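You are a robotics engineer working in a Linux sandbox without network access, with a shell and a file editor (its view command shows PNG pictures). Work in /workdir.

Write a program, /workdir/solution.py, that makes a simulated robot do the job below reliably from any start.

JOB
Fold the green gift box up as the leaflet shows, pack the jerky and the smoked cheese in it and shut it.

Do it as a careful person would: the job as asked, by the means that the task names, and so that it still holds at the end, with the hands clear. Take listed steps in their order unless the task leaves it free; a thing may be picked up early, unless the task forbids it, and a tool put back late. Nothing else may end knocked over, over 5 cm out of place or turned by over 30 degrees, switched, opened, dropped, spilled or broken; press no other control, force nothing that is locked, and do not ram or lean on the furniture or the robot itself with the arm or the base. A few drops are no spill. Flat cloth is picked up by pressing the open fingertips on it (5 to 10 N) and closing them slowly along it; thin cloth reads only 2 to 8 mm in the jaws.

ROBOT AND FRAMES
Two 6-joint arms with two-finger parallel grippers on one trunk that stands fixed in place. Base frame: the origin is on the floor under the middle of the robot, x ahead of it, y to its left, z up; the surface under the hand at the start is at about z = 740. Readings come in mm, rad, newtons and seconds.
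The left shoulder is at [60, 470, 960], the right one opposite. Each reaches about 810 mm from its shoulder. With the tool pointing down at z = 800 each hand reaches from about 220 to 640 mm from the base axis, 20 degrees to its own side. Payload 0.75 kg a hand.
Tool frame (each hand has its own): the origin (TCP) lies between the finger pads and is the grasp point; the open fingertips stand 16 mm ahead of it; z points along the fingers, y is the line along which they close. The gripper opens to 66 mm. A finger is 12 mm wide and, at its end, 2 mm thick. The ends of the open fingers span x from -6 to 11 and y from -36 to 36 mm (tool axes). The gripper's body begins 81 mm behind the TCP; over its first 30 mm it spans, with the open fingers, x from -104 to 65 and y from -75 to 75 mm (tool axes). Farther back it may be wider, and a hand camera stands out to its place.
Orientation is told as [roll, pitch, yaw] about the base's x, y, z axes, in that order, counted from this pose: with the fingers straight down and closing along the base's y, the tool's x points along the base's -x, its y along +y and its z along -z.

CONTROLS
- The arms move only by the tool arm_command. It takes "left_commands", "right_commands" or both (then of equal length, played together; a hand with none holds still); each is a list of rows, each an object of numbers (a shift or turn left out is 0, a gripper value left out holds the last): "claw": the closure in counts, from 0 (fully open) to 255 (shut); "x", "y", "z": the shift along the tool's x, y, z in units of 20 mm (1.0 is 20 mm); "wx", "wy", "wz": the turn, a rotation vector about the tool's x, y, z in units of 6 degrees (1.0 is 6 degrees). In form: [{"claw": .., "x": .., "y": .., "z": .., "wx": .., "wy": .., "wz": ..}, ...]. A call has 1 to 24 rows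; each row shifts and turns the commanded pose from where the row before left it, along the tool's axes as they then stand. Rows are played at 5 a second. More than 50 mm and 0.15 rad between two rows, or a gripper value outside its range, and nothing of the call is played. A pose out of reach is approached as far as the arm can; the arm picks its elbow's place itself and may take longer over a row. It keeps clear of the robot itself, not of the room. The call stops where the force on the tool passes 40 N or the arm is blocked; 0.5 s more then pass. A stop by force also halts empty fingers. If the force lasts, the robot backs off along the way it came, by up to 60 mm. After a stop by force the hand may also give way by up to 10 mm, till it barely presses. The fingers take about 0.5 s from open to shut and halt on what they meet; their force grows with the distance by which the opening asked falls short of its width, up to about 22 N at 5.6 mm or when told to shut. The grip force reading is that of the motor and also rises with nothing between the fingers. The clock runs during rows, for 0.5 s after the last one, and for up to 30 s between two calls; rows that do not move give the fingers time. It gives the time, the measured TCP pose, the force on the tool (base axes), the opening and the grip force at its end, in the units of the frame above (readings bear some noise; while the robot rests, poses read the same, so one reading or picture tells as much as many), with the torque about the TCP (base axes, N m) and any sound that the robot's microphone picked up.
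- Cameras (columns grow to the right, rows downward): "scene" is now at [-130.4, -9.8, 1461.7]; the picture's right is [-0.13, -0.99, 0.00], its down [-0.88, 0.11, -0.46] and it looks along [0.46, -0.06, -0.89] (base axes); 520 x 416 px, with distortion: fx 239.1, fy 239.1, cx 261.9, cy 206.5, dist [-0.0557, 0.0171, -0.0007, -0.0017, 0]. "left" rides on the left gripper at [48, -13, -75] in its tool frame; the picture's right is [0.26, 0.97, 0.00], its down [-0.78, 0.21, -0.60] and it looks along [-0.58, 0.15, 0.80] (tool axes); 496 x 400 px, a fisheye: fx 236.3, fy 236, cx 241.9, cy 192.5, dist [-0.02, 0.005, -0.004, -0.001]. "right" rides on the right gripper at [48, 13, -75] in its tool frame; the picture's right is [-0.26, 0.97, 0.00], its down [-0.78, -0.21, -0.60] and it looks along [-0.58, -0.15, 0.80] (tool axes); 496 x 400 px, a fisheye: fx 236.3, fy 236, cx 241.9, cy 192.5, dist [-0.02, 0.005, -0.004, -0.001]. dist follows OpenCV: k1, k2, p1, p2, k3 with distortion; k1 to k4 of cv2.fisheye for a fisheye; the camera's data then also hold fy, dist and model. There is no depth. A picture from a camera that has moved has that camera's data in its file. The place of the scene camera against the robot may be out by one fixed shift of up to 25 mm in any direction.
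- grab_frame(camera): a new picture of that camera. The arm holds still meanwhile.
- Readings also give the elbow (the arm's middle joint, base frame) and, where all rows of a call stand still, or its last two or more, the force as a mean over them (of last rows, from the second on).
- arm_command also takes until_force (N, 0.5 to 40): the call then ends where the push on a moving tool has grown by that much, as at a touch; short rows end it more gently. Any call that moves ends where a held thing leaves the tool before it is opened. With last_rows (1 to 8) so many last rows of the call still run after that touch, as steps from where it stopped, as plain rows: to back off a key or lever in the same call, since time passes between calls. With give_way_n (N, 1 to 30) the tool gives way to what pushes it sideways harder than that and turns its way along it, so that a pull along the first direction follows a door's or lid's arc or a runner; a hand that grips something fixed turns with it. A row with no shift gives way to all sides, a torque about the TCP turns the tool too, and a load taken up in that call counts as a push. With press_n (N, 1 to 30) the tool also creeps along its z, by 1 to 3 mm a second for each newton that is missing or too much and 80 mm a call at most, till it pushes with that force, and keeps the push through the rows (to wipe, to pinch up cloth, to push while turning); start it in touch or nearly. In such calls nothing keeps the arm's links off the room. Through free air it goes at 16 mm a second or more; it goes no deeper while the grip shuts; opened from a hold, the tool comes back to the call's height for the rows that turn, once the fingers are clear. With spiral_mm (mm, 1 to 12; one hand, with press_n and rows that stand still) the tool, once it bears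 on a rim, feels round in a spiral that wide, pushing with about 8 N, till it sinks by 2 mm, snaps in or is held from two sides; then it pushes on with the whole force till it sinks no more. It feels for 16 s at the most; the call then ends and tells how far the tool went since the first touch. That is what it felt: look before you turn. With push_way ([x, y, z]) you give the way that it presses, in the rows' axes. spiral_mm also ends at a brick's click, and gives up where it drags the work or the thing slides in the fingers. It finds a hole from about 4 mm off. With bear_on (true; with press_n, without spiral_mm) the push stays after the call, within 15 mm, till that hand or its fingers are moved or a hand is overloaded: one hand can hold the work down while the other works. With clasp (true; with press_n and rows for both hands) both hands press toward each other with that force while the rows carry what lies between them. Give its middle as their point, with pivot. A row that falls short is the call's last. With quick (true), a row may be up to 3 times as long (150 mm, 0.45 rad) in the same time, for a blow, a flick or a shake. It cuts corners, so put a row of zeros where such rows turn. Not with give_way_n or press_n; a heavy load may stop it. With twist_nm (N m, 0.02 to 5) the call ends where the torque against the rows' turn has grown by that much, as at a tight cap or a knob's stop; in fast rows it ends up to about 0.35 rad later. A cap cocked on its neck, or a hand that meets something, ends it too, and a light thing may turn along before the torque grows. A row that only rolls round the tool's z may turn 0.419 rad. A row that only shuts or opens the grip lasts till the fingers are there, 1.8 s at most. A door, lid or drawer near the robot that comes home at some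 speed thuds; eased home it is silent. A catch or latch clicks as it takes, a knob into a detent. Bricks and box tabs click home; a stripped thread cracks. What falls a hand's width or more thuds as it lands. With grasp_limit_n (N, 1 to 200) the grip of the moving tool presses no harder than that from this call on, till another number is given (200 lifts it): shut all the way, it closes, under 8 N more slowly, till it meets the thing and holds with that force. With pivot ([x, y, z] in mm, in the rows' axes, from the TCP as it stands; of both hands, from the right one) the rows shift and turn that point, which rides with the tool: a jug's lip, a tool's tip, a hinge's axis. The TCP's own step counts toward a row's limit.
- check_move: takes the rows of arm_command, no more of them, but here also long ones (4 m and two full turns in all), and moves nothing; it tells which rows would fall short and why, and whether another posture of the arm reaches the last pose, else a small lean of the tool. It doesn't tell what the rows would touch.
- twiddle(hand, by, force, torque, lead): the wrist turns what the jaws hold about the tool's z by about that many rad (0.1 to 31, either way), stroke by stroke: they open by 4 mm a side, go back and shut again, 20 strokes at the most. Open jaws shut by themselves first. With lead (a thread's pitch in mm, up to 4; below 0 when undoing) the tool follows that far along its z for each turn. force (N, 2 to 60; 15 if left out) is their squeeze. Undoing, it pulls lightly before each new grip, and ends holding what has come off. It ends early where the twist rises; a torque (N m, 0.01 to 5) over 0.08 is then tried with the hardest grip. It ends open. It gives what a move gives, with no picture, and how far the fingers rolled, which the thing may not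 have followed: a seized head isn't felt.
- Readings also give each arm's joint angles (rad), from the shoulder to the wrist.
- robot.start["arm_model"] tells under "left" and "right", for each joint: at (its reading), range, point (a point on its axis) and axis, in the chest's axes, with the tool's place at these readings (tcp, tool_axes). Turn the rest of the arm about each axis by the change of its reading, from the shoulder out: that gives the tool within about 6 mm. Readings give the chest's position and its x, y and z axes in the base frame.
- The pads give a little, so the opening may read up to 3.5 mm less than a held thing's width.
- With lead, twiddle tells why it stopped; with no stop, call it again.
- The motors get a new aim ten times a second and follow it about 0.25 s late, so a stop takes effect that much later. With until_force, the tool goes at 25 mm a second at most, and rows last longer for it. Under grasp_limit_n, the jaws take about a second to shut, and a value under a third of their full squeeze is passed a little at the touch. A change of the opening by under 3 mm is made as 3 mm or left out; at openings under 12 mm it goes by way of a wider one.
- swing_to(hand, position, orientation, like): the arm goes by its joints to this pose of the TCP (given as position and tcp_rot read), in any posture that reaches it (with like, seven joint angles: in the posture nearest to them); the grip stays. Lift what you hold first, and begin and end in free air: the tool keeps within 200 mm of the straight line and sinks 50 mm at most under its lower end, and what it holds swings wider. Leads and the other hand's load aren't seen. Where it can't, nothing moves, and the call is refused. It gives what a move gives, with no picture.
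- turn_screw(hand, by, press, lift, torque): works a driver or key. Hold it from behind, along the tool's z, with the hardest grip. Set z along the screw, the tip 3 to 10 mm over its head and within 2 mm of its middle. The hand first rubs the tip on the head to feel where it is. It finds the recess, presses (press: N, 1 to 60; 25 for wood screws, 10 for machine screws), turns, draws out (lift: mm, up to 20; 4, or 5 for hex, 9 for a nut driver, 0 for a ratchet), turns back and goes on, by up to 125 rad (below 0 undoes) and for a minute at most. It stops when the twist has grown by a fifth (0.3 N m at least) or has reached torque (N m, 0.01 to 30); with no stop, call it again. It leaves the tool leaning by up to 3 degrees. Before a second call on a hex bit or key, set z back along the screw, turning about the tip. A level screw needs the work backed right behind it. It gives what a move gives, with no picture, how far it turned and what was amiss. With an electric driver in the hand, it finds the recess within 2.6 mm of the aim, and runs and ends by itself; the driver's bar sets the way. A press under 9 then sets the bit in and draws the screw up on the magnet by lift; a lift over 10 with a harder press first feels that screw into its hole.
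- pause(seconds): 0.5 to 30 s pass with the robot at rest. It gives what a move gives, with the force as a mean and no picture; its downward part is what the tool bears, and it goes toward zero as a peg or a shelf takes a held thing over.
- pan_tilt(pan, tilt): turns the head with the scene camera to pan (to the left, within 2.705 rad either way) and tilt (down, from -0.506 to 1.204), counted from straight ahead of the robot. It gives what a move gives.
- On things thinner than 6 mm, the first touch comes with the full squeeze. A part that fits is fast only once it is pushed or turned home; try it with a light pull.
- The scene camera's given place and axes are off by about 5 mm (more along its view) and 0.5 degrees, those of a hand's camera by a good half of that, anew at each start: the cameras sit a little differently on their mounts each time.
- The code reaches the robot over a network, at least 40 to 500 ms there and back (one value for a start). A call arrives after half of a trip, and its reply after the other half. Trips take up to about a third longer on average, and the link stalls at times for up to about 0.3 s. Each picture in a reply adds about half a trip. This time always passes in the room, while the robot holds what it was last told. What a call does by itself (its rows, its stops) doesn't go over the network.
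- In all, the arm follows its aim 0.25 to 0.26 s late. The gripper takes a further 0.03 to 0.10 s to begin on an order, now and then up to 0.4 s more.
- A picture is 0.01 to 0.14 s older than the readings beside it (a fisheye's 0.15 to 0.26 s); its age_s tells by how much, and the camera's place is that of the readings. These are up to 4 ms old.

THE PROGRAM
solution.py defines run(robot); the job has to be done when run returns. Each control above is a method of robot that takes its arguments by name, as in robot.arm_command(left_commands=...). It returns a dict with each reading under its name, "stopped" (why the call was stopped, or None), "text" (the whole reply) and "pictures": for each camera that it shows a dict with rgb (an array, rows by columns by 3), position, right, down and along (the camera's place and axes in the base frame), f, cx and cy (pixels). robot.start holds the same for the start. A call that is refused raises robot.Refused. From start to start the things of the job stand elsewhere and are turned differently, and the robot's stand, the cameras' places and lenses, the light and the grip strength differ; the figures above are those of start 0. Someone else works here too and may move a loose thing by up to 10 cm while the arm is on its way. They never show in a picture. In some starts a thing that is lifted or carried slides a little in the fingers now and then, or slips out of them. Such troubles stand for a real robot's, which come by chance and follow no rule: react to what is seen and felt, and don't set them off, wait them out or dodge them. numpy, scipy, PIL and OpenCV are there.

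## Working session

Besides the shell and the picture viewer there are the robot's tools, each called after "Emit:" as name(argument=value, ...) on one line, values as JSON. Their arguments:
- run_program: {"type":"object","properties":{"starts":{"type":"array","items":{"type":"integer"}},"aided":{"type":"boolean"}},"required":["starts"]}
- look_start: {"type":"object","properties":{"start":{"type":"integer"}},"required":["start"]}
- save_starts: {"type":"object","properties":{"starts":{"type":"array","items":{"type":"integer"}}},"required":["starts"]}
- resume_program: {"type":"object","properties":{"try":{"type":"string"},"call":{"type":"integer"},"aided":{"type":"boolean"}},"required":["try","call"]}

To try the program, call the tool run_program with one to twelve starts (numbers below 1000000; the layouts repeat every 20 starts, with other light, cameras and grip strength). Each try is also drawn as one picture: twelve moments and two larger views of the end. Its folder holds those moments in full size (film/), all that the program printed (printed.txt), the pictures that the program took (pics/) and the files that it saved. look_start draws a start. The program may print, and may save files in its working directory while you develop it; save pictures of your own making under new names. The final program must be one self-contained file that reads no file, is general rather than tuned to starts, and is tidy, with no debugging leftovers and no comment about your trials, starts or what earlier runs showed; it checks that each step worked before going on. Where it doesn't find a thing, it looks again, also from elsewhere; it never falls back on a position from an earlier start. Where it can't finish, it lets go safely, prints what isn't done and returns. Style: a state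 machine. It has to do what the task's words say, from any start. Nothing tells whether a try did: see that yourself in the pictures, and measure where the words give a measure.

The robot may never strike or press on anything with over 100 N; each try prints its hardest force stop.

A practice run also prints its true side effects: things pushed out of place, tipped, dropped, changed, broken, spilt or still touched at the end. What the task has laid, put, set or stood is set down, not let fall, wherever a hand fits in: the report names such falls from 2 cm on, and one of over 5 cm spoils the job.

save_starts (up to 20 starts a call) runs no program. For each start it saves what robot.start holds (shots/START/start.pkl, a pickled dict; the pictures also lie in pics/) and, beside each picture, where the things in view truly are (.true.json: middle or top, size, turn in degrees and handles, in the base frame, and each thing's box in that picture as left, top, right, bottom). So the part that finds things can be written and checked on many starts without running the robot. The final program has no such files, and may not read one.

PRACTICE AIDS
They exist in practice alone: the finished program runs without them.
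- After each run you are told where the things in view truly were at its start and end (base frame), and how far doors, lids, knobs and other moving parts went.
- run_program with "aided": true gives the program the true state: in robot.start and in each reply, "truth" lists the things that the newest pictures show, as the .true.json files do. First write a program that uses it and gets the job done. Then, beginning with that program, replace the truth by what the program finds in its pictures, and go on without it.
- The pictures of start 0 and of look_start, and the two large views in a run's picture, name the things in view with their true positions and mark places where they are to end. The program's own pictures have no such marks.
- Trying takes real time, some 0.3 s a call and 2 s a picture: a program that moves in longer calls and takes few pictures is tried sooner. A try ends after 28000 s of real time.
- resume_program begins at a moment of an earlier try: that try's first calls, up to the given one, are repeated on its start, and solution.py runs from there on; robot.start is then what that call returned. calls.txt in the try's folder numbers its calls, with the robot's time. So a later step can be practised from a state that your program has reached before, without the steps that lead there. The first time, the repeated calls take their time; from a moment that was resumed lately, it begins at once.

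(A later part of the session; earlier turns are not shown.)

Emit:
run_program(starts=[47,49,50,51,52,54,56,58,44,59,48,55], aided=true)

```text
start 47: the program ran to its end; ended at 1240 s after 583 calls; force stops 0; side effects: none; picture: runs/065_start47/film.png
truly, at the start (base frame, mm): green gift box middle [329.0, 76.0, 741.0], turned 6.0 degrees; jerky middle [423.0, -313.0, 750.0], turned -79.0 degrees; green gift box inside top [329.0, 77.0, 743.0], turned 6.0 degrees; smoked cheese middle [565.0, -160.0, 751.0], turned -154.0 degrees; green gift box left side middle [217.0, 64.0, 741.0], turned to -0.0 degrees (shut 90.0, open 0.0); green gift box back wall middle [318.0, 183.0, 741.0], turned to -0.0 degrees (shut 90.0, open 0.0); green gift box left back ear middle [206.0, 171.0, 741.0], turned to 0.0 degrees (shut 90.0, open 0.0); green gift box inner wall middle [347.0, -91.0, 741.0], turned to -0.0 degrees (shut 90.0, open 0.0); green gift box front wall middle [341.0, -32.0, 741.0], turned to -0.0 degrees (shut 90.0, open 0.0); green gift box left front ear middle [228.0, -43.0, 741.0], turned to -0.0 degrees (shut 90.0, open 0.0); green gift box right side middle [442.0, 87.0, 741.0], turned to -0.0 degrees (shut 90.0, open 0.0); green gift box wall top middle [344.0, -62.0, 741.0], turned to -0.0 degrees (shut 90.0, open 0.0); green gift box right back ear middle [431.0, 194.0, 741.0], turned to 0.0 degrees (shut 90.0, open 0.0); green gift box right front ear middle [453.0, -20.0, 741.0], turned to -0.0 degrees (shut 90.0, open 0.0); green gift box lid middle [307.0, 286.0, 741.0], turned to 0.0 degrees (shut 90.0, open 0.0); condenser middle [408.0, -513.0, 748.0], turned -90.0 degrees
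truly, at the end (base frame, mm): green gift box middle [335.0, -7.0, 741.0], turned 0.0 degrees; smoked cheese middle [366.0, 3.0, 754.0], turned -90.0 degrees; breaker points middle [333.0, -513.0, 748.0], turned -90.0 degrees; green gift box wall top middle [335.0, -85.0, 795.0], turned to 88.6 degrees (shut 90.0, open 0.0); condenser middle [408.0, -513.0, 748.0], turned -90.0 degrees; green gift box front wall middle [335.0, -88.0, 768.0], turned to 89.5 degrees (shut 90.0, open 0.0); green gift box inner wall middle [335.0, -82.0, 769.0], turned to 91.1 degrees (shut 90.0, open 0.0); green gift box lid flap middle [335.0, -77.0, 772.0], turned to 86.7 degrees (shut 90.0, open 0.0); breaker plate middle [359.0, -610.0, 749.0], turned -90.0 degrees; green gift box lid middle [335.0, 1.0, 794.0], turned to 92.5 degrees (shut 90.0, open 0.0); green gift box left lid wing middle [253.0, -3.0, 774.0], turned to 88.0 degrees (shut 90.0, open 0.0); green gift box left side middle [249.0, -6.0, 768.0], turned to 89.4 degrees (shut 90.0, open 0.0); green gift box right lid wing middle [418.0, -3.0, 774.0], turned to 88.3 degrees (shut 90.0, open 0.0); green gift box right side middle [422.0, -7.0, 768.0], turned to 89.4 degrees (shut 90.0, open 0.0); green gift box back wall middle [336.0, 76.0, 768.0], turned to 87.6 degrees (shut 90.0, open 0.0); green gift box left back ear middle [278.0, 72.0, 768.0], turned to 89.5 degrees (shut 90.0, open 0.0)
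truly, parts that move: green gift box left side turns from 90 (shut) to 0 (open) degrees: -0 at the start, -0 to 150.9 on the way, 89.4 at the end; green gift box back wall turns from 90 (shut) to 0 (open) degrees: -0 at the start, -1.8 to 90.5 on the way, 87.6 at the end; green gift box left back ear turns from 90 (shut) to 0 (open) degrees: 0 at the start, -44.3 to 160.2 on the way, 89.5 at the end; green gift box inner wall turns from 90 (shut) to 0 (open) degrees: -0 at the start, -0 to 124.1 on the way, 91.1 at the end; green gift box front wall turns from 90 (shut) to 0 (open) degrees: -0 at the start, -5.4 to 90.5 on the way, 89.5 at the end; green gift box left front ear turns from 90 (shut) to 0 (open) degrees: -0 at the start, -44.4 to 145.5 on the way, 89.6 at the end; green gift box right side turns from 90 (shut) to 0 (open) degrees: -0 at the start, -0 to 156.6 on the way, 89.4 at the end; green gift box wall top turns from 90 (shut) to 0 (open) degrees: -0 at the start, -4.7 to 89.4 on the way, 88.6 at the end
@ 485 pack: the smoked cheese is not between the fingers
The box is folded, packed and shut.

start 49: the program ran to its end; ended at 1196 s after 597 calls; force stops 0; side effects: none; picture: runs/065_start49/film.png
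truly, at the start (base frame, mm): green gift box middle [357.0, 15.0, 741.0], turned -20.0 degrees; jerky middle [308.0, -310.0, 750.0], turned -88.0 degrees; green gift box inside top [358.0, 17.0, 743.0], turned -20.0 degrees; smoked cheese middle [414.0, -237.0, 751.0], turned -37.0 degrees; green gift box back wall middle [394.0, 117.0, 741.0], turned to -0.0 degrees (shut 90.0, open 0.0); green gift box left side middle [251.0, 53.0, 741.0], turned to -0.0 degrees (shut 90.0, open 0.0); green gift box left back ear middle [288.0, 155.0, 741.0], turned to 0.0 degrees (shut 90.0, open 0.0); green gift box right side middle [464.0, -23.0, 741.0], turned to -0.0 degrees (shut 90.0, open 0.0); green gift box front wall middle [321.0, -87.0, 741.0], turned to -0.0 degrees (shut 90.0, open 0.0); green gift box right back ear middle [500.0, 78.0, 741.0], turned to 0.0 degrees (shut 90.0, open 0.0); green gift box left front ear middle [215.0, -48.0, 741.0], turned to -0.0 degrees (shut 90.0, open 0.0); green gift box wall top middle [311.0, -115.0, 741.0], turned to -0.0 degrees (shut 90.0, open 0.0); green gift box lid middle [429.0, 214.0, 741.0], turned to 0.0 degrees (shut 90.0, open 0.0); green gift box right front ear middle [427.0, -124.0, 741.0], turned to -0.0 degrees (shut 90.0, open 0.0); green gift box inner wall middle [301.0, -143.0, 741.0], turned to -0.0 degrees (shut 90.0, open 0.0); green gift box left lid wing middle [334.0, 252.0, 741.0], turned to 0.0 degrees (shut 90.0, open 0.0)
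truly, at the end (base frame, mm): green gift box middle [368.0, -4.0, 741.0], turned -1.0 degrees; smoked cheese middle [398.0, 1.0, 754.0], turned 89.0 degrees; breaker points middle [383.0, -513.0, 748.0], turned -90.0 degrees; green gift box wall top middle [366.0, -83.0, 795.0], turned to 85.4 degrees (shut 90.0, open 0.0); green gift box front wall middle [366.0, -86.0, 768.0], turned to 89.5 degrees (shut 90.0, open 0.0); green gift box lid flap middle [366.0, -74.0, 781.0], turned to 89.6 degrees (shut 90.0, open 0.0); green gift box inner wall middle [366.0, -79.0, 769.0], turned to 93.8 degrees (shut 90.0, open 0.0); condenser middle [458.0, -513.0, 748.0], turned -90.0 degrees; green gift box lid middle [368.0, 3.0, 799.0], turned to 89.6 degrees (shut 90.0, open 0.0); green gift box left lid wing middle [285.0, 0.0, 778.0], turned to 87.9 degrees (shut 90.0, open 0.0); green gift box left side middle [281.0, -2.0, 768.0], turned to 89.3 degrees (shut 90.0, open 0.0); breaker plate middle [409.0, -610.0, 749.0], turned -90.0 degrees; green gift box right lid wing middle [450.0, -3.0, 778.0], turned to 88.8 degrees (shut 90.0, open 0.0); green gift box right side middle [455.0, -6.0, 768.0], turned to 89.3 degrees (shut 90.0, open 0.0); green gift box left back ear middle [312.0, 75.0, 768.0], turned to 89.4 degrees (shut 90.0, open 0.0); green gift box back wall middle [370.0, 78.0, 768.0], turned to 87.4 degrees (shut 90.0, open 0.0)
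truly, parts that move: green gift box back wall turns from 90 (shut) to 0 (open) degrees: -0 at the start, -1.8 to 90.5 on the way, 87.4 at the end; green gift box left side turns from 90 (shut) to 0 (open) degrees: -0 at the start, -0 to 158.5 on the way, 89.3 at the end; green gift box left back ear turns from 90 (shut) to 0 (open) degrees: 0 at the start, -70.3 to 159.1 on the way, 89.4 at the end; green gift box right side turns from 90 (shut) to 0 (open) degrees: -0 at the start, -0 to 157.5 on the way, 89.3 at the end; green gift box front wall turns from 90 (shut) to 0 (open) degrees: -0 at the start, -5 to 90.6 on the way, 89.5 at the end; green gift box right back ear turns from 90 (shut) to 0 (open) degrees: 0 at the start, -66.7 to 159.6 on the way, 89.4 at the end; green gift box left front ear turns from 90 (shut) to 0 (open) degrees: -0 at the start, -70.3 to 145.2 on the way, 89.6 at the end; green gift box wall top turns from 90 (shut) to 0 (open) degrees: -0 at the start, -2.3 to 88.4 on the way, 85.4 at the end
The box is folded, packed and shut.

start 50: the program ran to its end; ended at 1632 s after 833 calls; force stops 0; side effects: none; picture: runs/065_start50/film.png
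truly, at the start (base frame, mm): green gift box middle [362.0, 168.0, 741.0], turned -1.0 degrees; jerky middle [419.0, -137.0, 750.0], turned 114.0 degrees; green gift box inside top [362.0, 170.0, 743.0], turned -1.0 degrees; smoked cheese middle [544.0, -160.0, 751.0], turned -41.0 degrees; green gift box left side middle [249.0, 169.0, 741.0], turned to -0.0 degrees (shut 90.0, open 0.0); green gift box front wall middle [361.0, 60.0, 741.0], turned to -0.0 degrees (shut 90.0, open 0.0); green gift box left front ear middle [248.0, 62.0, 741.0], turned to -0.0 degrees (shut 90.0, open 0.0); green gift box wall top middle [360.0, 30.0, 741.0], turned to -0.0 degrees (shut 90.0, open 0.0); green gift box back wall middle [363.0, 276.0, 741.0], turned to -0.0 degrees (shut 90.0, open 0.0); green gift box left back ear middle [250.0, 277.0, 741.0], turned to 0.0 degrees (shut 90.0, open 0.0); green gift box inner wall middle [360.0, 0.0, 741.0], turned to -0.0 degrees (shut 90.0, open 0.0); green gift box right side middle [475.0, 167.0, 741.0], turned to -0.0 degrees (shut 90.0, open 0.0); green gift box right front ear middle [474.0, 59.0, 741.0], turned to -0.0 degrees (shut 90.0, open 0.0); green gift box right back ear middle [476.0, 274.0, 741.0], turned to 0.0 degrees (shut 90.0, open 0.0); green gift box lid middle [365.0, 379.0, 741.0], turned to 0.0 degrees (shut 90.0, open 0.0); green gift box left lid wing middle [262.0, 384.0, 741.0], turned to 0.0 degrees (shut 90.0, open 0.0)
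truly, at the end (base frame, mm): green gift box middle [365.0, -5.0, 741.0], turned -1.0 degrees; smoked cheese middle [396.0, 1.0, 754.0], turned 89.0 degrees; breaker points middle [433.0, -413.0, 748.0], turned -90.0 degrees; green gift box wall top middle [363.0, -84.0, 795.0], turned to 87.8 degrees (shut 90.0, open 0.0); green gift box front wall middle [363.0, -87.0, 768.0], turned to 89.5 degrees (shut 90.0, open 0.0); green gift box lid flap middle [363.0, -76.0, 781.0], turned to 89.7 degrees (shut 90.0, open 0.0); condenser middle [508.0, -413.0, 748.0], turned -90.0 degrees; green gift box inner wall middle [363.0, -80.0, 769.0], turned to 91.4 degrees (shut 90.0, open 0.0); breaker plate middle [459.0, -510.0, 749.0], turned -90.0 degrees; green gift box lid middle [365.0, 2.0, 799.0], turned to 89.4 degrees (shut 90.0, open 0.0); green gift box left lid wing middle [282.0, 0.0, 779.0], turned to 87.9 degrees (shut 90.0, open 0.0); green gift box left side middle [278.0, -3.0, 768.0], turned to 89.3 degrees (shut 90.0, open 0.0); green gift box right lid wing middle [448.0, -5.0, 779.0], turned to 88.6 degrees (shut 90.0, open 0.0); green gift box right side middle [452.0, -8.0, 768.0], turned to 89.3 degrees (shut 90.0, open 0.0); green gift box left back ear middle [310.0, 74.0, 768.0], turned to 89.4 degrees (shut 90.0, open 0.0); green gift box back wall middle [367.0, 77.0, 768.0], turned to 87.4 degrees (shut 90.0, open 0.0)
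truly, parts that move: green gift box left side turns from 90 (shut) to 0 (open) degrees: -0 at the start, -0 to 158 on the way, 89.3 at the end; green gift box front wall turns from 90 (shut) to 0 (open) degrees: -0 at the start, -5.6 to 90.6 on the way, 89.5 at the end; green gift box left front ear turns from 90 (shut) to 0 (open) degrees: -0 at the start, -68.7 to 145.7 on the way, 89.6 at the end; green gift box wall top turns from 90 (shut) to 0 (open) degrees: -0 at the start, -0.6 to 89.2 on the way, 87.8 at the end; green gift box back wall turns from 90 (shut) to 0 (open) degrees: -0 at the start, -1.8 to 90.5 on the way, 87.4 at the end; green gift box left back ear turns from 90 (shut) to 0 (open) degrees: 0 at the start, -68.7 to 159.4 on the way, 89.4 at the end; green gift box inner wall turns from 90 (shut) to 0 (open) degrees: -0 at the start, -0 to 128.9 on the way, 91.4 at the end; green gift box right side turns from 90 (shut) to 0 (open) degrees: -0 at the start, -0 to 157.5 on the way, 89.3 at the end
@ 246 raise_side: a side stands at only 49 degrees
@ 292 raise_side: a side stands at only 50 degrees
@ 338 raise_side: a side stands at only 50 degrees
@ 384 raise_side: a side stands at only 49 degrees
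@ 430 raise_side: a side stands at only 49 degrees
@ 735 pack: the move was stopped: stopped in row 1 (right hand): the held thing left the tool; the commanded pose is now the measured one
The box is folded, packed and shut.

start 51: the program ran to its end; ended at 1059 s after 554 calls; force stops 0; side effects: none; picture: runs/065_start51/film.png
truly, at the start (base frame, mm): green gift box middle [418.0, 87.0, 741.0], turned -4.0 degrees; jerky middle [390.0, -182.0, 750.0], turned 19.0 degrees; green gift box inside top [418.0, 89.0, 743.0], turned -4.0 degrees; smoked cheese middle [534.0, -140.0, 751.0], turned 24.0 degrees; green gift box left side middle [305.0, 96.0, 741.0], turned to -0.0 degrees (shut 90.0, open 0.0); green gift box left back ear middle [314.0, 203.0, 741.0], turned to 0.0 degrees (shut 90.0, open 0.0); green gift box back wall middle [426.0, 195.0, 741.0], turned to -0.0 degrees (shut 90.0, open 0.0); green gift box left front ear middle [297.0, -11.0, 741.0], turned to -0.0 degrees (shut 90.0, open 0.0); green gift box front wall middle [410.0, -21.0, 741.0], turned to -0.0 degrees (shut 90.0, open 0.0); green gift box wall top middle [408.0, -50.0, 741.0], turned to -0.0 degrees (shut 90.0, open 0.0); green gift box left lid wing middle [332.0, 309.0, 741.0], turned to 0.0 degrees (shut 90.0, open 0.0); green gift box inner wall middle [405.0, -80.0, 741.0], turned to -0.0 degrees (shut 90.0, open 0.0); green gift box right side middle [531.0, 79.0, 741.0], turned to -0.0 degrees (shut 90.0, open 0.0); green gift box lid middle [434.0, 298.0, 741.0], turned to 0.0 degrees (shut 90.0, open 0.0); green gift box right back ear middle [539.0, 186.0, 741.0], turned to 0.0 degrees (shut 90.0, open 0.0); green gift box right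 front ear middle [523.0, -28.0, 741.0], turned to -0.0 degrees (shut 90.0, open 0.0)
truly, at the end (base frame, mm): green gift box middle [362.0, -1.0, 741.0], turned 0.0 degrees; jerky middle [442.0, -268.0, 750.0], turned 19.0 degrees; green gift box inside top [362.0, 1.0, 743.0], turned 0.0 degrees; smoked cheese middle [534.0, -140.0, 751.0], turned 24.0 degrees; green gift box lid flap middle [362.0, 254.0, 869.0], turned to 68.6 degrees (shut 90.0, open 0.0); green gift box left lid wing middle [278.0, 184.0, 828.0], turned to 84.8 degrees (shut 90.0, open 0.0); breaker points middle [433.0, -463.0, 748.0], turned -90.0 degrees; green gift box lid middle [362.0, 192.0, 808.0], turned to -0.6 degrees (shut 90.0, open 0.0); green gift box wall top middle [362.0, -79.0, 795.0], turned to 85.5 degrees (shut 90.0, open 0.0); green gift box front wall middle [362.0, -83.0, 768.0], turned to 89.5 degrees (shut 90.0, open 0.0); green gift box inner wall middle [362.0, -75.0, 769.0], turned to 93.7 degrees (shut 90.0, open 0.0); green gift box right lid wing middle [444.0, 184.0, 828.0], turned to 88.1 degrees (shut 90.0, open 0.0); condenser middle [508.0, -463.0, 748.0], turned -90.0 degrees; breaker plate middle [459.0, -560.0, 749.0], turned -90.0 degrees; green gift box left side middle [275.0, -1.0, 768.0], turned to 89.2 degrees (shut 90.0, open 0.0); green gift box back wall middle [362.0, 104.0, 755.0], turned to 31.4 degrees (shut 90.0, open 0.0)
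truly, parts that move: green gift box left side turns from 90 (shut) to 0 (open) degrees: -0 at the start, -0 to 157.1 on the way, 89.2 at the end; green gift box left back ear turns from 90 (shut) to 0 (open) degrees: 0 at the start, -65.8 to 159.4 on the way, 90 at the end; green gift box back wall turns from 90 (shut) to 0 (open) degrees: -0 at the start, -1.8 to 90.5 on the way, 31.4 at the end; green gift box left front ear turns from 90 (shut) to 0 (open) degrees: -0 at the start, -65.9 to 142.6 on the way, 89.6 at the end; green gift box front wall turns from 90 (shut) to 0 (open) degrees: -0 at the start, -4 to 90.5 on the way, 89.5 at the end; green gift box wall top turns from 90 (shut) to 0 (open) degrees: -0 at the start, -0.8 to 89.1 on the way, 85.5 at the end; green gift box left lid wing turns from 90 (shut) to 0 (open) degrees: 0 at the start, 0 to 145.8 on the way, 84.8 at the end; green gift box inner wall turns from 90 (shut) to 0 (open) degrees: -0 at the start, -0 to 124.7 on the way, 93.7 at the end
@ 455 pack: there is no bare spot for the smoked cheese
@ 472 pack: there is no bare spot for the smoked cheese
@ 489 pack: there is no bare spot for the smoked cheese
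@ 506 pack: there is no bare spot for the smoked cheese
@ 523 pack: there is no bare spot for the smoked cheese
@ 540 pack: there is no bare spot for the smoked cheese
Not done: pack smoked cheese, pack jerky, shut_lid, press_lid

start 52: the program ran to its end; ended at 1160 s after 604 calls; force stops 0; side effects: none; picture: runs/065_start52/film.png
truly, at the start (base frame, mm): green gift box middle [387.0, 146.0, 741.0], turned 29.0 degrees; jerky middle [523.0, -157.0, 750.0], turned 108.0 degrees; green gift box inside top [386.0, 147.0, 743.0], turned 29.0 degrees; smoked cheese middle [369.0, -165.0, 751.0], turned 170.0 degrees; green gift box back wall middle [335.0, 241.0, 741.0], turned to -0.0 degrees (shut 90.0, open 0.0); green gift box right back ear middle [434.0, 295.0, 741.0], turned to 0.0 degrees (shut 90.0, open 0.0); green gift box right side middle [486.0, 201.0, 741.0], turned to -0.0 degrees (shut 90.0, open 0.0); green gift box lid middle [285.0, 331.0, 741.0], turned to -0.0 degrees (shut 90.0, open 0.0); green gift box right lid wing middle [373.0, 383.0, 741.0], turned to 0.0 degrees (shut 90.0, open 0.0); green gift box left back ear middle [236.0, 185.0, 741.0], turned to 0.0 degrees (shut 90.0, open 0.0); green gift box left front ear middle [340.0, -3.0, 741.0], turned to -0.0 degrees (shut 90.0, open 0.0); green gift box left side middle [288.0, 91.0, 741.0], turned to -0.0 degrees (shut 90.0, open 0.0); green gift box front wall middle [440.0, 51.0, 741.0], turned to -0.0 degrees (shut 90.0, open 0.0); green gift box right front ear middle [538.0, 106.0, 741.0], turned to -0.0 degrees (shut 90.0, open 0.0); gift box leaflet middle [676.0, 266.0, 873.0], turned -89.0 degrees; green gift box wall top middle [454.0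, 25.0, 741.0], turned to -0.0 degrees (shut 90.0, open 0.0)
truly, at the end (base frame, mm): green gift box middle [366.0, -2.0, 741.0], turned 0.0 degrees; smoked cheese middle [397.0, 8.0, 754.0], turned -90.0 degrees; breaker points middle [433.0, -413.0, 748.0], turned -90.0 degrees; green gift box wall top middle [366.0, -81.0, 795.0], turned to 83.6 degrees (shut 90.0, open 0.0); condenser middle [508.0, -413.0, 748.0], turned -90.0 degrees; green gift box front wall middle [366.0, -84.0, 768.0], turned to 89.5 degrees (shut 90.0, open 0.0); green gift box lid flap middle [366.0, -73.0, 777.0], turned to 88.7 degrees (shut 90.0, open 0.0); green gift box inner wall middle [366.0, -77.0, 769.0], turned to 95.6 degrees (shut 90.0, open 0.0); breaker plate middle [459.0, -510.0, 749.0], turned -90.0 degrees; green gift box lid middle [366.0, 5.0, 797.0], turned to 90.8 degrees (shut 90.0, open 0.0); green gift box left lid wing middle [283.0, 1.0, 776.0], turned to 87.9 degrees (shut 90.0, open 0.0); green gift box left side middle [279.0, -2.0, 768.0], turned to 89.3 degrees (shut 90.0, open 0.0); green gift box right lid wing middle [448.0, 1.0, 776.0], turned to 88.8 degrees (shut 90.0, open 0.0); green gift box right side middle [453.0, -3.0, 768.0], turned to 89.3 degrees (shut 90.0, open 0.0); green gift box left back ear middle [309.0, 76.0, 768.0], turned to 89.4 degrees (shut 90.0, open 0.0); green gift box back wall middle [366.0, 80.0, 768.0], turned to 87.5 degrees (shut 90.0, open 0.0)
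truly, parts that move: green gift box back wall turns from 90 (shut) to 0 (open) degrees: -0 at the start, -1.8 to 90.5 on the way, 87.5 at the end; green gift box right back ear turns from 90 (shut) to 0 (open) degrees: 0 at the start, -70.3 to 158.5 on the way, 89.4 at the end; green gift box right side turns from 90 (shut) to 0 (open) degrees: -0 at the start, -0 to 158.5 on the way, 89.3 at the end; green gift box lid turns from 90 (shut) to 0 (open) degrees: -0 at the start, -5.8 to 92 on the way, 90.8 at the end; green gift box right lid wing turns from 90 (shut) to 0 (open) degrees: 0 at the start, 0 to 153 on the way, 88.8 at the end; green gift box left back ear turns from 90 (shut) to 0 (open) degrees: 0 at the start, -49.2 to 160.7 on the way, 89.4 at the end; green gift box left front ear turns from 90 (shut) to 0 (open) degrees: -0 at the start, -49.2 to 143.8 on the way, 89.6 at the end; green gift box left side turns from 90 (shut) to 0 (open) degrees: -0 at the start, -0 to 152.2 on the way, 89.3 at the end
@ 103 make_room: the move was stopped: stopped in row 1 (right hand): the held thing left the tool; the commanded pose is now the measured one
The box is folded, packed and shut.

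start 54: the program ran to its end; ended at 1497 s after 690 calls; force stops 5, the hardest at 53 N; side effects: none; picture: runs/065_start54/film.png
truly, at the start (base frame, mm): green gift box middle [298.0, -4.0, 741.0], turned 5.0 degrees; jerky middle [436.0, -297.0, 750.0], turned 106.0 degrees; green gift box inside top [297.0, -2.0, 743.0], turned 5.0 degrees; smoked cheese middle [262.0, -292.0, 751.0], turned 80.0 degrees; green gift box inner wall middle [313.0, -170.0, 741.0], turned to -0.0 degrees (shut 90.0, open 0.0); green gift box right side middle [410.0, 7.0, 741.0], turned to -0.0 degrees (shut 90.0, open 0.0); green gift box wall top middle [310.0, -141.0, 741.0], turned to -0.0 degrees (shut 90.0, open 0.0); green gift box back wall middle [288.0, 104.0, 741.0], turned to -0.0 degrees (shut 90.0, open 0.0); green gift box right back ear middle [401.0, 114.0, 741.0], turned to 0.0 degrees (shut 90.0, open 0.0); green gift box front wall middle [307.0, -111.0, 741.0], turned to -0.0 degrees (shut 90.0, open 0.0); green gift box right front ear middle [420.0, -101.0, 741.0], turned to -0.0 degrees (shut 90.0, open 0.0); green gift box left side middle [185.0, -14.0, 741.0], turned to -0.0 degrees (shut 90.0, open 0.0); green gift box left back ear middle [175.0, 93.0, 741.0], turned to 0.0 degrees (shut 90.0, open 0.0); green gift box left front ear middle [195.0, -121.0, 741.0], turned to -0.0 degrees (shut 90.0, open 0.0); green gift box lid middle [279.0, 207.0, 741.0], turned to 0.0 degrees (shut 90.0, open 0.0); green gift box right lid wing middle [380.0, 219.0, 741.0], turned to 0.0 degrees (shut 90.0, open 0.0)
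truly, at the end (base frame, mm): green gift box middle [290.0, -367.0, 741.0], turned 11.0 degrees; jerky middle [235.0, -384.0, 753.0], turned 104.0 degrees; green gift box inside top [290.0, -365.0, 743.0], turned 11.0 degrees; smoked cheese middle [285.0, -377.0, 754.0], turned 103.0 degrees; green gift box lid flap middle [254.0, -182.0, 904.0], turned to 72.8 degrees (shut 90.0, open 0.0); green gift box right lid wing middle [342.0, -202.0, 833.0], turned to 89.3 degrees (shut 90.0, open 0.0); green gift box lid middle [258.0, -201.0, 821.0], turned to 50.2 degrees (shut 90.0, open 0.0); green gift box right back ear middle [331.0, -280.0, 767.0], turned to 92.0 degrees (shut 90.0, open 0.0); green gift box left lid wing middle [180.0, -234.0, 833.0], turned to 87.5 degrees (shut 90.0, open 0.0); green gift box right side middle [374.0, -350.0, 768.0], turned to 91.4 degrees (shut 90.0, open 0.0); green gift box wall top middle [305.0, -444.0, 795.0], turned to 89.4 degrees (shut 90.0, open 0.0); green gift box left back ear middle [219.0, -303.0, 768.0], turned to 93.5 degrees (shut 90.0, open 0.0); green gift box back wall middle [270.0, -261.0, 747.0], turned to 12.5 degrees (shut 90.0, open 0.0); green gift box inner wall middle [305.0, -440.0, 768.0], turned to 89.8 degrees (shut 90.0, open 0.0); green gift box left side middle [205.0, -383.0, 768.0], turned to 89.1 degrees (shut 90.0, open 0.0); green gift box front wall middle [306.0, -447.0, 768.0], turned to 89.5 degrees (shut 90.0, open 0.0)
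truly, parts that move: green gift box inner wall turns from 90 (shut) to 0 (open) degrees: -0 at the start, -0 to 124.7 on the way, 89.8 at the end; green gift box right side turns from 90 (shut) to 0 (open) degrees: -0 at the start, -0 to 158 on the way, 91.4 at the end; green gift box wall top turns from 90 (shut) to 0 (open) degrees: -0 at the start, -3.6 to 90.2 on the way, 89.4 at the end; green gift box back wall turns from 90 (shut) to 0 (open) degrees: -0 at the start, -1.8 to 90.5 on the way, 12.5 at the end; green gift box right back ear turns from 90 (shut) to 0 (open) degrees: 0 at the start, -68.5 to 158.5 on the way, 92 at the end; green gift box front wall turns from 90 (shut) to 0 (open) degrees: -0 at the start, -5.6 to 90.5 on the way, 89.5 at the end; green gift box right front ear turns from 90 (shut) to 0 (open) degrees: -0 at the start, -68.5 to 145.6 on the way, 89.6 at the end; green gift box left side turns from 90 (shut) to 0 (open) degrees: -0 at the start, -0 to 147.6 on the way, 89.1 at the end
@ 555 press_lid: the move was stopped: stopped in row 3 (right hand): the force on the tool passed its limit at 40 N (the readings are from after the stop); the commanded pose is now the measured one
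@ 566 press_lid: the move was stopped: stopped in row 3 (right hand): the force on the tool passed its limit at 40 N (the readings are from after the stop); the commanded pose is now the measured one
@ 585 press_lid: the move was stopped: stopped in row 2 (right hand): the force on the tool passed its limit at 40 N (the readings are from after the stop); the commanded pose is now the measured one
@ 608 shut_lid: the move was stopped: stopped in row 4 (right hand): the force on the tool passed its limit at 47 N (the readings are from after the stop); the commanded pose is now the measured one
@ 622 shut_lid: the front wall is not between the fingers
@ 636 shut_lid: the front wall is not between the fingers
@ 649 shut_lid: the front wall is not between the fingers
@ 661 shut_lid: the move was stopped: stopped in row 4 (right hand): the force on the tool passed its limit at 53 N (the readings are from after the stop); the commanded pose is now the measured one
@ 676 shut_lid: the front wall is not between the fingers
Not done: shut_lid, press_lid

start 56: the program ran to its end; ended at 1264 s after 585 calls; force stops 0; side effects: none; picture: runs/065_start56/film.png
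truly, at the start (base frame, mm): green gift box middle [408.0, 60.0, 741.0], turned 33.0 degrees; jerky middle [283.0, -248.0, 750.0], turned 110.0 degrees; green gift box inside top [407.0, 62.0, 743.0], turned 33.0 degrees; smoked cheese middle [600.0, -241.0, 751.0], turned 132.0 degrees; green gift box back wall middle [349.0, 151.0, 741.0], turned to -0.0 degrees (shut 90.0, open 0.0); green gift box left side middle [313.0, -2.0, 741.0], turned to 0.0 degrees (shut 90.0, open 0.0); green gift box left back ear middle [254.0, 89.0, 741.0], turned to 0.0 degrees (shut 90.0, open 0.0); green gift box front wall middle [467.0, -31.0, 741.0], turned to -0.0 degrees (shut 90.0, open 0.0); green gift box right side middle [503.0, 122.0, 741.0], turned to -0.0 degrees (shut 90.0, open 0.0); green gift box right back ear middle [444.0, 212.0, 741.0], turned to 0.0 degrees (shut 90.0, open 0.0); green gift box lid middle [292.0, 237.0, 741.0], turned to -0.0 degrees (shut 90.0, open 0.0); green gift box left front ear middle [372.0, -92.0, 741.0], turned to -0.0 degrees (shut 90.0, open 0.0); green gift box left lid wing middle [205.0, 184.0, 741.0], turned to 0.0 degrees (shut 90.0, open 0.0); green gift box wall top middle [483.0, -56.0, 741.0], turned to -0.0 degrees (shut 90.0, open 0.0); green gift box inner wall middle [499.0, -80.0, 741.0], turned to -0.0 degrees (shut 90.0, open 0.0); green gift box right front ear middle [561.0, 32.0, 741.0], turned to -0.0 degrees (shut 90.0, open 0.0)
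truly, at the end (base frame, mm): green gift box middle [365.0, -3.0, 741.0], turned -1.0 degrees; smoked cheese middle [396.0, 3.0, 754.0], turned -91.0 degrees; green gift box wall top middle [363.0, -82.0, 795.0], turned to 87.6 degrees (shut 90.0, open 0.0); green gift box front wall middle [363.0, -85.0, 768.0], turned to 89.5 degrees (shut 90.0, open 0.0); breaker points middle [433.0, -513.0, 748.0], turned -90.0 degrees; green gift box inner wall middle [364.0, -78.0, 769.0], turned to 91.7 degrees (shut 90.0, open 0.0); green gift box lid flap middle [364.0, -74.0, 774.0], turned to 87.9 degrees (shut 90.0, open 0.0); condenser middle [508.0, -513.0, 748.0], turned -90.0 degrees; green gift box lid middle [366.0, 4.0, 795.0], turned to 91.7 degrees (shut 90.0, open 0.0); green gift box left lid wing middle [283.0, 2.0, 775.0], turned to 88.0 degrees (shut 90.0, open 0.0); green gift box left side middle [279.0, -1.0, 768.0], turned to 89.4 degrees (shut 90.0, open 0.0); breaker plate middle [459.0, -610.0, 749.0], turned -90.0 degrees; green gift box right lid wing middle [448.0, -2.0, 775.0], turned to 89.2 degrees (shut 90.0, open 0.0); green gift box right side middle [452.0, -6.0, 768.0], turned to 89.4 degrees (shut 90.0, open 0.0); green gift box left back ear middle [310.0, 77.0, 768.0], turned to 89.4 degrees (shut 90.0, open 0.0); green gift box back wall middle [368.0, 79.0, 768.0], turned to 87.6 degrees (shut 90.0, open 0.0)
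truly, parts that move: green gift box back wall turns from 90 (shut) to 0 (open) degrees: -0 at the start, -1.8 to 90.5 on the way, 87.6 at the end; green gift box left side turns from 90 (shut) to 0 (open) degrees: 0 at the start, 0 to 157.8 on the way, 89.4 at the end; green gift box left back ear turns from 90 (shut) to 0 (open) degrees: 0 at the start, -68.1 to 158.5 on the way, 89.4 at the end; green gift box front wall turns from 90 (shut) to 0 (open) degrees: -0 at the start, -5.6 to 90.6 on the way, 89.5 at the end; green gift box right side turns from 90 (shut) to 0 (open) degrees: -0 at the start, -0 to 157.9 on the way, 89.4 at the end; green gift box right back ear turns from 90 (shut) to 0 (open) degrees: 0 at the start, -68.1 to 159.9 on the way, 89.4 at the end; green gift box lid turns from 90 (shut) to 0 (open) degrees: -0 at the start, -23 to 92.9 on the way, 91.7 at the end; green gift box left front ear turns from 90 (shut) to 0 (open) degrees: -0 at the start, -68.1 to 144.1 on the way, 89.6 at the end
The box is folded, packed and shut.

start 58: the program ran to its end; ended at 1195 s after 651 calls; force stops 0; side effects: none; picture: runs/065_start58/film.png
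truly, at the start (base frame, mm): green gift box middle [335.0, 45.0, 741.0], turned -9.0 degrees; jerky middle [395.0, -370.0, 750.0], turned 150.0 degrees; green gift box inside top [335.0, 47.0, 743.0], turned -9.0 degrees; smoked cheese middle [558.0, -249.0, 751.0], turned -68.0 degrees; green gift box back wall middle [351.0, 152.0, 741.0], turned to -0.0 degrees (shut 90.0, open 0.0); green gift box right side middle [447.0, 28.0, 741.0], turned to -0.0 degrees (shut 90.0, open 0.0); green gift box left side middle [223.0, 62.0, 741.0], turned to -0.0 degrees (shut 90.0, open 0.0); green gift box right back ear middle [463.0, 135.0, 741.0], turned to 0.0 degrees (shut 90.0, open 0.0); green gift box left back ear middle [239.0, 168.0, 741.0], turned to 0.0 degrees (shut 90.0, open 0.0); green gift box front wall middle [319.0, -62.0, 741.0], turned to -0.0 degrees (shut 90.0, open 0.0); green gift box lid middle [367.0, 254.0, 741.0], turned to 0.0 degrees (shut 90.0, open 0.0); green gift box wall top middle [315.0, -91.0, 741.0], turned to -0.0 degrees (shut 90.0, open 0.0); green gift box right front ear middle [431.0, -78.0, 741.0], turned to -0.0 degrees (shut 90.0, open 0.0); green gift box inner wall middle [310.0, -121.0, 741.0], turned to -0.0 degrees (shut 90.0, open 0.0); green gift box left front ear middle [208.0, -44.0, 741.0], turned to -0.0 degrees (shut 90.0, open 0.0); green gift box right lid wing middle [468.0, 242.0, 741.0], turned to 0.0 degrees (shut 90.0, open 0.0)
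truly, at the end (base frame, mm): green gift box middle [394.0, 165.0, 742.0], turned -5.0 degrees; jerky middle [395.0, -370.0, 750.0], turned 150.0 degrees; green gift box inside top [394.0, 167.0, 743.0], turned -5.0 degrees; smoked cheese middle [558.0, -249.0, 751.0], turned -68.0 degrees; green gift box left lid wing middle [309.0, 387.0, 742.0], turned to 0.0 degrees (shut 90.0, open 0.0); green gift box lid middle [411.0, 376.0, 741.0], turned to 0.0 degrees (shut 90.0, open 0.0); green gift box lid flap middle [419.0, 474.0, 742.0], turned to 0.0 degrees (shut 90.0, open 0.0); green gift box left back ear middle [290.0, 282.0, 742.0], turned to 0.1 degrees (shut 90.0, open 0.0); green gift box back wall middle [403.0, 273.0, 742.0], turned to -0.0 degrees (shut 90.0, open 0.0); green gift box right lid wing middle [513.0, 371.0, 742.0], turned to 0.0 degrees (shut 90.0, open 0.0); breaker points middle [383.0, -563.0, 748.0], turned -90.0 degrees; green gift box right back ear middle [504.0, 260.0, 768.0], turned to -31.7 degrees (shut 90.0, open 0.0); green gift box left side middle [281.0, 174.0, 742.0], turned to 0.0 degrees (shut 90.0, open 0.0); condenser middle [458.0, -563.0, 748.0], turned -90.0 degrees; green gift box right side middle [480.0, 158.0, 768.0], turned to 90.1 degrees (shut 90.0, open 0.0); green gift box inner wall middle [381.0, -1.0, 749.0], turned to 16.8 degrees (shut 90.0, open 0.0)
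truly, parts that move: green gift box back wall turns from 90 (shut) to 0 (open) degrees: -0 at the start, -0 to 0.1 on the way, -0 at the end; green gift box right side turns from 90 (shut) to 0 (open) degrees: -0 at the start, -0 to 157.2 on the way, 90.1 at the end; green gift box left side turns from 90 (shut) to 0 (open) degrees: -0 at the start, -0 to 0.5 on the way, 0 at the end; green gift box right back ear turns from 90 (shut) to 0 (open) degrees: 0 at the start, -65.8 to 0.1 on the way, -31.7 at the end; green gift box left back ear turns from 90 (shut) to 0 (open) degrees: 0 at the start, 0 to 0.1 on the way, 0.1 at the end; green gift box front wall turns from 90 (shut) to 0 (open) degrees: -0 at the start, -0.1 to 0.1 on the way, 0 at the end; green gift box lid turns from 90 (shut) to 0 (open) degrees: 0 at the start, -0.1 to 0 on the way, 0 at the end; green gift box wall top turns from 90 (shut) to 0 (open) degrees: -0 at the start, -0.2 to 13.6 on the way, 0.1 at the end
@ 245 raise_side: a side stands at only -0 degrees
@ 317 raise_side: a side stands at only 50 degrees
@ 402 raise_side: a side stands at only 1 degrees
@ 474 raise_side: a side stands at only 0 degrees
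@ 533 raise_side: a side stands at only 51 degrees
@ 638 raise_side: a side stands at only 50 degrees
Not done: raise_side -1, fold_ears 1, fold_ears -1, crease_front, roll_front, latch_front, raise_back, fold_wing -1, fold_wing 1, fold_flap, pack smoked cheese, pack jerky, shut_lid, press_lid

start 44: the program ran to its end; ended at 1206 s after 607 calls; force stops 0; side effects: none; picture: runs/065_start44/film.png
truly, at the start (base frame, mm): green gift box middle [378.0, 199.0, 741.0], turned -2.0 degrees; jerky middle [394.0, -148.0, 750.0], turned -162.0 degrees; green gift box inside top [378.0, 201.0, 743.0], turned -2.0 degrees; smoked cheese middle [546.0, -33.0, 751.0], turned -76.0 degrees; green gift box back wall middle [382.0, 307.0, 741.0], turned to -0.0 degrees (shut 90.0, open 0.0); green gift box left side middle [265.0, 204.0, 741.0], turned to -0.0 degrees (shut 90.0, open 0.0); green gift box left back ear middle [269.0, 311.0, 741.0], turned to 0.0 degrees (shut 90.0, open 0.0); distributor shaft middle [502.0, -775.0, 793.0], turned -90.0 degrees; green gift box right side middle [491.0, 194.0, 741.0], turned to -0.0 degrees (shut 90.0, open 0.0); green gift box front wall middle [373.0, 91.0, 741.0], turned to -0.0 degrees (shut 90.0, open 0.0); green gift box right back ear middle [495.0, 302.0, 741.0], turned to 0.0 degrees (shut 90.0, open 0.0); green gift box left front ear middle [260.0, 96.0, 741.0], turned to -0.0 degrees (shut 90.0, open 0.0); green gift box lid middle [386.0, 410.0, 741.0], turned to 0.0 degrees (shut 90.0, open 0.0); green gift box left lid wing middle [284.0, 418.0, 741.0], turned to 0.0 degrees (shut 90.0, open 0.0); green gift box wall top middle [372.0, 61.0, 741.0], turned to -0.0 degrees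 (shut 90.0, open 0.0); green gift box right front ear middle [486.0, 87.0, 741.0], turned to -0.0 degrees (shut 90.0, open 0.0)
truly, at the end (base frame, mm): green gift box middle [364.0, -8.0, 741.0], turned -1.0 degrees; smoked cheese middle [394.0, 0.0, 754.0], turned -91.0 degrees; breaker points middle [383.0, -363.0, 748.0], turned -90.0 degrees; condenser middle [458.0, -363.0, 748.0], turned -90.0 degrees; breaker plate middle [409.0, -460.0, 749.0], turned -90.0 degrees; green gift box wall top middle [363.0, -87.0, 795.0], turned to 87.4 degrees (shut 90.0, open 0.0); green gift box front wall middle [363.0, -90.0, 768.0], turned to 89.5 degrees (shut 90.0, open 0.0); green gift box inner wall middle [363.0, -83.0, 769.0], turned to 91.8 degrees (shut 90.0, open 0.0); green gift box lid flap middle [363.0, -78.0, 772.0], turned to 87.5 degrees (shut 90.0, open 0.0); green gift box lid middle [365.0, -1.0, 794.0], turned to 92.2 degrees (shut 90.0, open 0.0); green gift box left lid wing middle [282.0, -3.0, 774.0], turned to 88.0 degrees (shut 90.0, open 0.0); green gift box left side middle [278.0, -6.0, 768.0], turned to 89.3 degrees (shut 90.0, open 0.0); green gift box right lid wing middle [447.0, -6.0, 774.0], turned to 88.0 degrees (shut 90.0, open 0.0); green gift box right side middle [451.0, -10.0, 768.0], turned to 89.3 degrees (shut 90.0, open 0.0); green gift box left back ear middle [309.0, 71.0, 768.0], turned to 90.0 degrees (shut 90.0, open 0.0); green gift box back wall middle [366.0, 74.0, 768.0], turned to 87.8 degrees (shut 90.0, open 0.0)
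truly, parts that move: green gift box back wall turns from 90 (shut) to 0 (open) degrees: -0 at the start, -1.8 to 90.5 on the way, 87.8 at the end; green gift box left side turns from 90 (shut) to 0 (open) degrees: -0 at the start, -0 to 159.2 on the way, 89.3 at the end; green gift box left back ear turns from 90 (shut) to 0 (open) degrees: 0 at the start, -72.5 to 158.9 on the way, 90 at the end; green gift box right side turns from 90 (shut) to 0 (open) degrees: -0 at the start, -0 to 153.3 on the way, 89.3 at the end; green gift box front wall turns from 90 (shut) to 0 (open) degrees: -0 at the start, -4.8 to 90.5 on the way, 89.5 at the end; green gift box right back ear turns from 90 (shut) to 0 (open) degrees: 0 at the start, -52.5 to 159.3 on the way, 90 at the end; green gift box left front ear turns from 90 (shut) to 0 (open) degrees: -0 at the start, -72.6 to 145.7 on the way, 89.6 at the end; green gift box lid turns from 90 (shut) to 0 (open) degrees: 0 at the start, -10.6 to 92.2 on the way, 92.2 at the end
The box is folded, packed and shut.

start 59: the program ran to its end; ended at 1059 s after 576 calls; force stops 0; side effects: none; picture: runs/065_start59/film.png
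truly, at the start (base frame, mm): green gift box middle [422.0, 92.0, 741.0], turned 7.0 degrees; jerky middle [462.0, -203.0, 750.0], turned -70.0 degrees; green gift box inside top [422.0, 94.0, 743.0], turned 7.0 degrees; smoked cheese middle [619.0, -71.0, 751.0], turned 5.0 degrees; green gift box back wall middle [409.0, 200.0, 741.0], turned to -0.0 degrees (shut 90.0, open 0.0); green gift box left back ear middle [297.0, 185.0, 741.0], turned to 0.0 degrees (shut 90.0, open 0.0); green gift box left side middle [310.0, 78.0, 741.0], turned to -0.0 degrees (shut 90.0, open 0.0); green gift box lid middle [396.0, 302.0, 741.0], turned to 0.0 degrees (shut 90.0, open 0.0); green gift box right back ear middle [521.0, 213.0, 741.0], turned to 0.0 degrees (shut 90.0, open 0.0); green gift box left lid wing middle [294.0, 293.0, 741.0], turned to 0.0 degrees (shut 90.0, open 0.0); green gift box right side middle [534.0, 106.0, 741.0], turned to -0.0 degrees (shut 90.0, open 0.0); green gift box right lid wing middle [498.0, 318.0, 741.0], turned to 0.0 degrees (shut 90.0, open 0.0); green gift box front wall middle [435.0, -15.0, 741.0], turned to -0.0 degrees (shut 90.0, open 0.0); green gift box left front ear middle [323.0, -28.0, 741.0], turned to -0.0 degrees (shut 90.0, open 0.0); green gift box wall top middle [439.0, -45.0, 741.0], turned to -0.0 degrees (shut 90.0, open 0.0); green gift box lid flap middle [384.0, 400.0, 741.0], turned to 0.0 degrees (shut 90.0, open 0.0)
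truly, at the end (base frame, mm): green gift box middle [365.0, -7.0, 741.0], turned -1.0 degrees; smoked cheese middle [396.0, 0.0, 754.0], turned 90.0 degrees; breaker points middle [433.0, -463.0, 748.0], turned -90.0 degrees; green gift box wall top middle [364.0, -86.0, 795.0], turned to 87.9 degrees (shut 90.0, open 0.0); green gift box front wall middle [364.0, -89.0, 768.0], turned to 89.5 degrees (shut 90.0, open 0.0); green gift box lid flap middle [364.0, -78.0, 775.0], turned to 88.2 degrees (shut 90.0, open 0.0); green gift box inner wall middle [364.0, -82.0, 769.0], turned to 91.3 degrees (shut 90.0, open 0.0); condenser middle [508.0, -463.0, 748.0], turned -90.0 degrees; breaker plate middle [459.0, -560.0, 749.0], turned -90.0 degrees; green gift box lid middle [366.0, 0.0, 796.0], turned to 91.4 degrees (shut 90.0, open 0.0); green gift box left lid wing middle [283.0, -2.0, 775.0], turned to 87.9 degrees (shut 90.0, open 0.0); green gift box left side middle [279.0, -6.0, 768.0], turned to 89.3 degrees (shut 90.0, open 0.0); green gift box right lid wing middle [448.0, -5.0, 775.0], turned to 87.9 degrees (shut 90.0, open 0.0); green gift box right side middle [452.0, -9.0, 768.0], turned to 89.3 degrees (shut 90.0, open 0.0); green gift box left back ear middle [309.0, 72.0, 768.0], turned to 89.4 degrees (shut 90.0, open 0.0); green gift box back wall middle [367.0, 75.0, 768.0], turned to 87.5 degrees (shut 90.0, open 0.0)
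truly, parts that move: green gift box back wall turns from 90 (shut) to 0 (open) degrees: -0 at the start, -1.8 to 90.5 on the way, 87.5 at the end; green gift box left back ear turns from 90 (shut) to 0 (open) degrees: 0 at the start, -64 to 158.3 on the way, 89.4 at the end; green gift box left side turns from 90 (shut) to 0 (open) degrees: -0 at the start, -0 to 156.6 on the way, 89.3 at the end; green gift box lid turns from 90 (shut) to 0 (open) degrees: 0 at the start, -7.5 to 91.9 on the way, 91.4 at the end; green gift box right back ear turns from 90 (shut) to 0 (open) degrees: 0 at the start, -54.4 to 157.4 on the way, 89.4 at the end; green gift box left lid wing turns from 90 (shut) to 0 (open) degrees: 0 at the start, -0.3 to 149.7 on the way, 87.9 at the end; green gift box right side turns from 90 (shut) to 0 (open) degrees: -0 at the start, -0 to 153.8 on the way, 89.3 at the end; green gift box right lid wing turns from 90 (shut) to 0 (open) degrees: 0 at the start, 0 to 149.3 on the way, 87.9 at the end
The box is folded, packed and shut.

start 48: the program ran to its end; ended at 1082 s after 596 calls; force stops 0; side effects: none; picture: runs/065_start48/film.png
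truly, at the start (base frame, mm): green gift box middle [442.0, -16.0, 741.0], turned 12.0 degrees; jerky middle [332.0, -260.0, 750.0], turned 179.0 degrees; green gift box inside top [442.0, -14.0, 743.0], turned 12.0 degrees; smoked cheese middle [609.0, -287.0, 751.0], turned -98.0 degrees; green gift box left back ear middle [309.0, 65.0, 741.0], turned to 0.0 degrees (shut 90.0, open 0.0); green gift box back wall middle [419.0, 90.0, 741.0], turned to -0.0 degrees (shut 90.0, open 0.0); green gift box left side middle [332.0, -40.0, 741.0], turned to -0.0 degrees (shut 90.0, open 0.0); green gift box left front ear middle [355.0, -145.0, 741.0], turned to -0.0 degrees (shut 90.0, open 0.0); green gift box left lid wing middle [296.0, 172.0, 741.0], turned to 0.0 degrees (shut 90.0, open 0.0); green gift box lid middle [397.0, 191.0, 741.0], turned to 0.0 degrees (shut 90.0, open 0.0); green gift box inner wall middle [478.0, -179.0, 741.0], turned to -0.0 degrees (shut 90.0, open 0.0); green gift box wall top middle [472.0, -151.0, 741.0], turned to -0.0 degrees (shut 90.0, open 0.0); green gift box right back ear middle [530.0, 113.0, 741.0], turned to 0.0 degrees (shut 90.0, open 0.0); green gift box front wall middle [465.0, -122.0, 741.0], turned to -0.0 degrees (shut 90.0, open 0.0); breaker points middle [433.0, -513.0, 748.0], turned -90.0 degrees; green gift box right side middle [553.0, 8.0, 741.0], turned to -0.0 degrees (shut 90.0, open 0.0)
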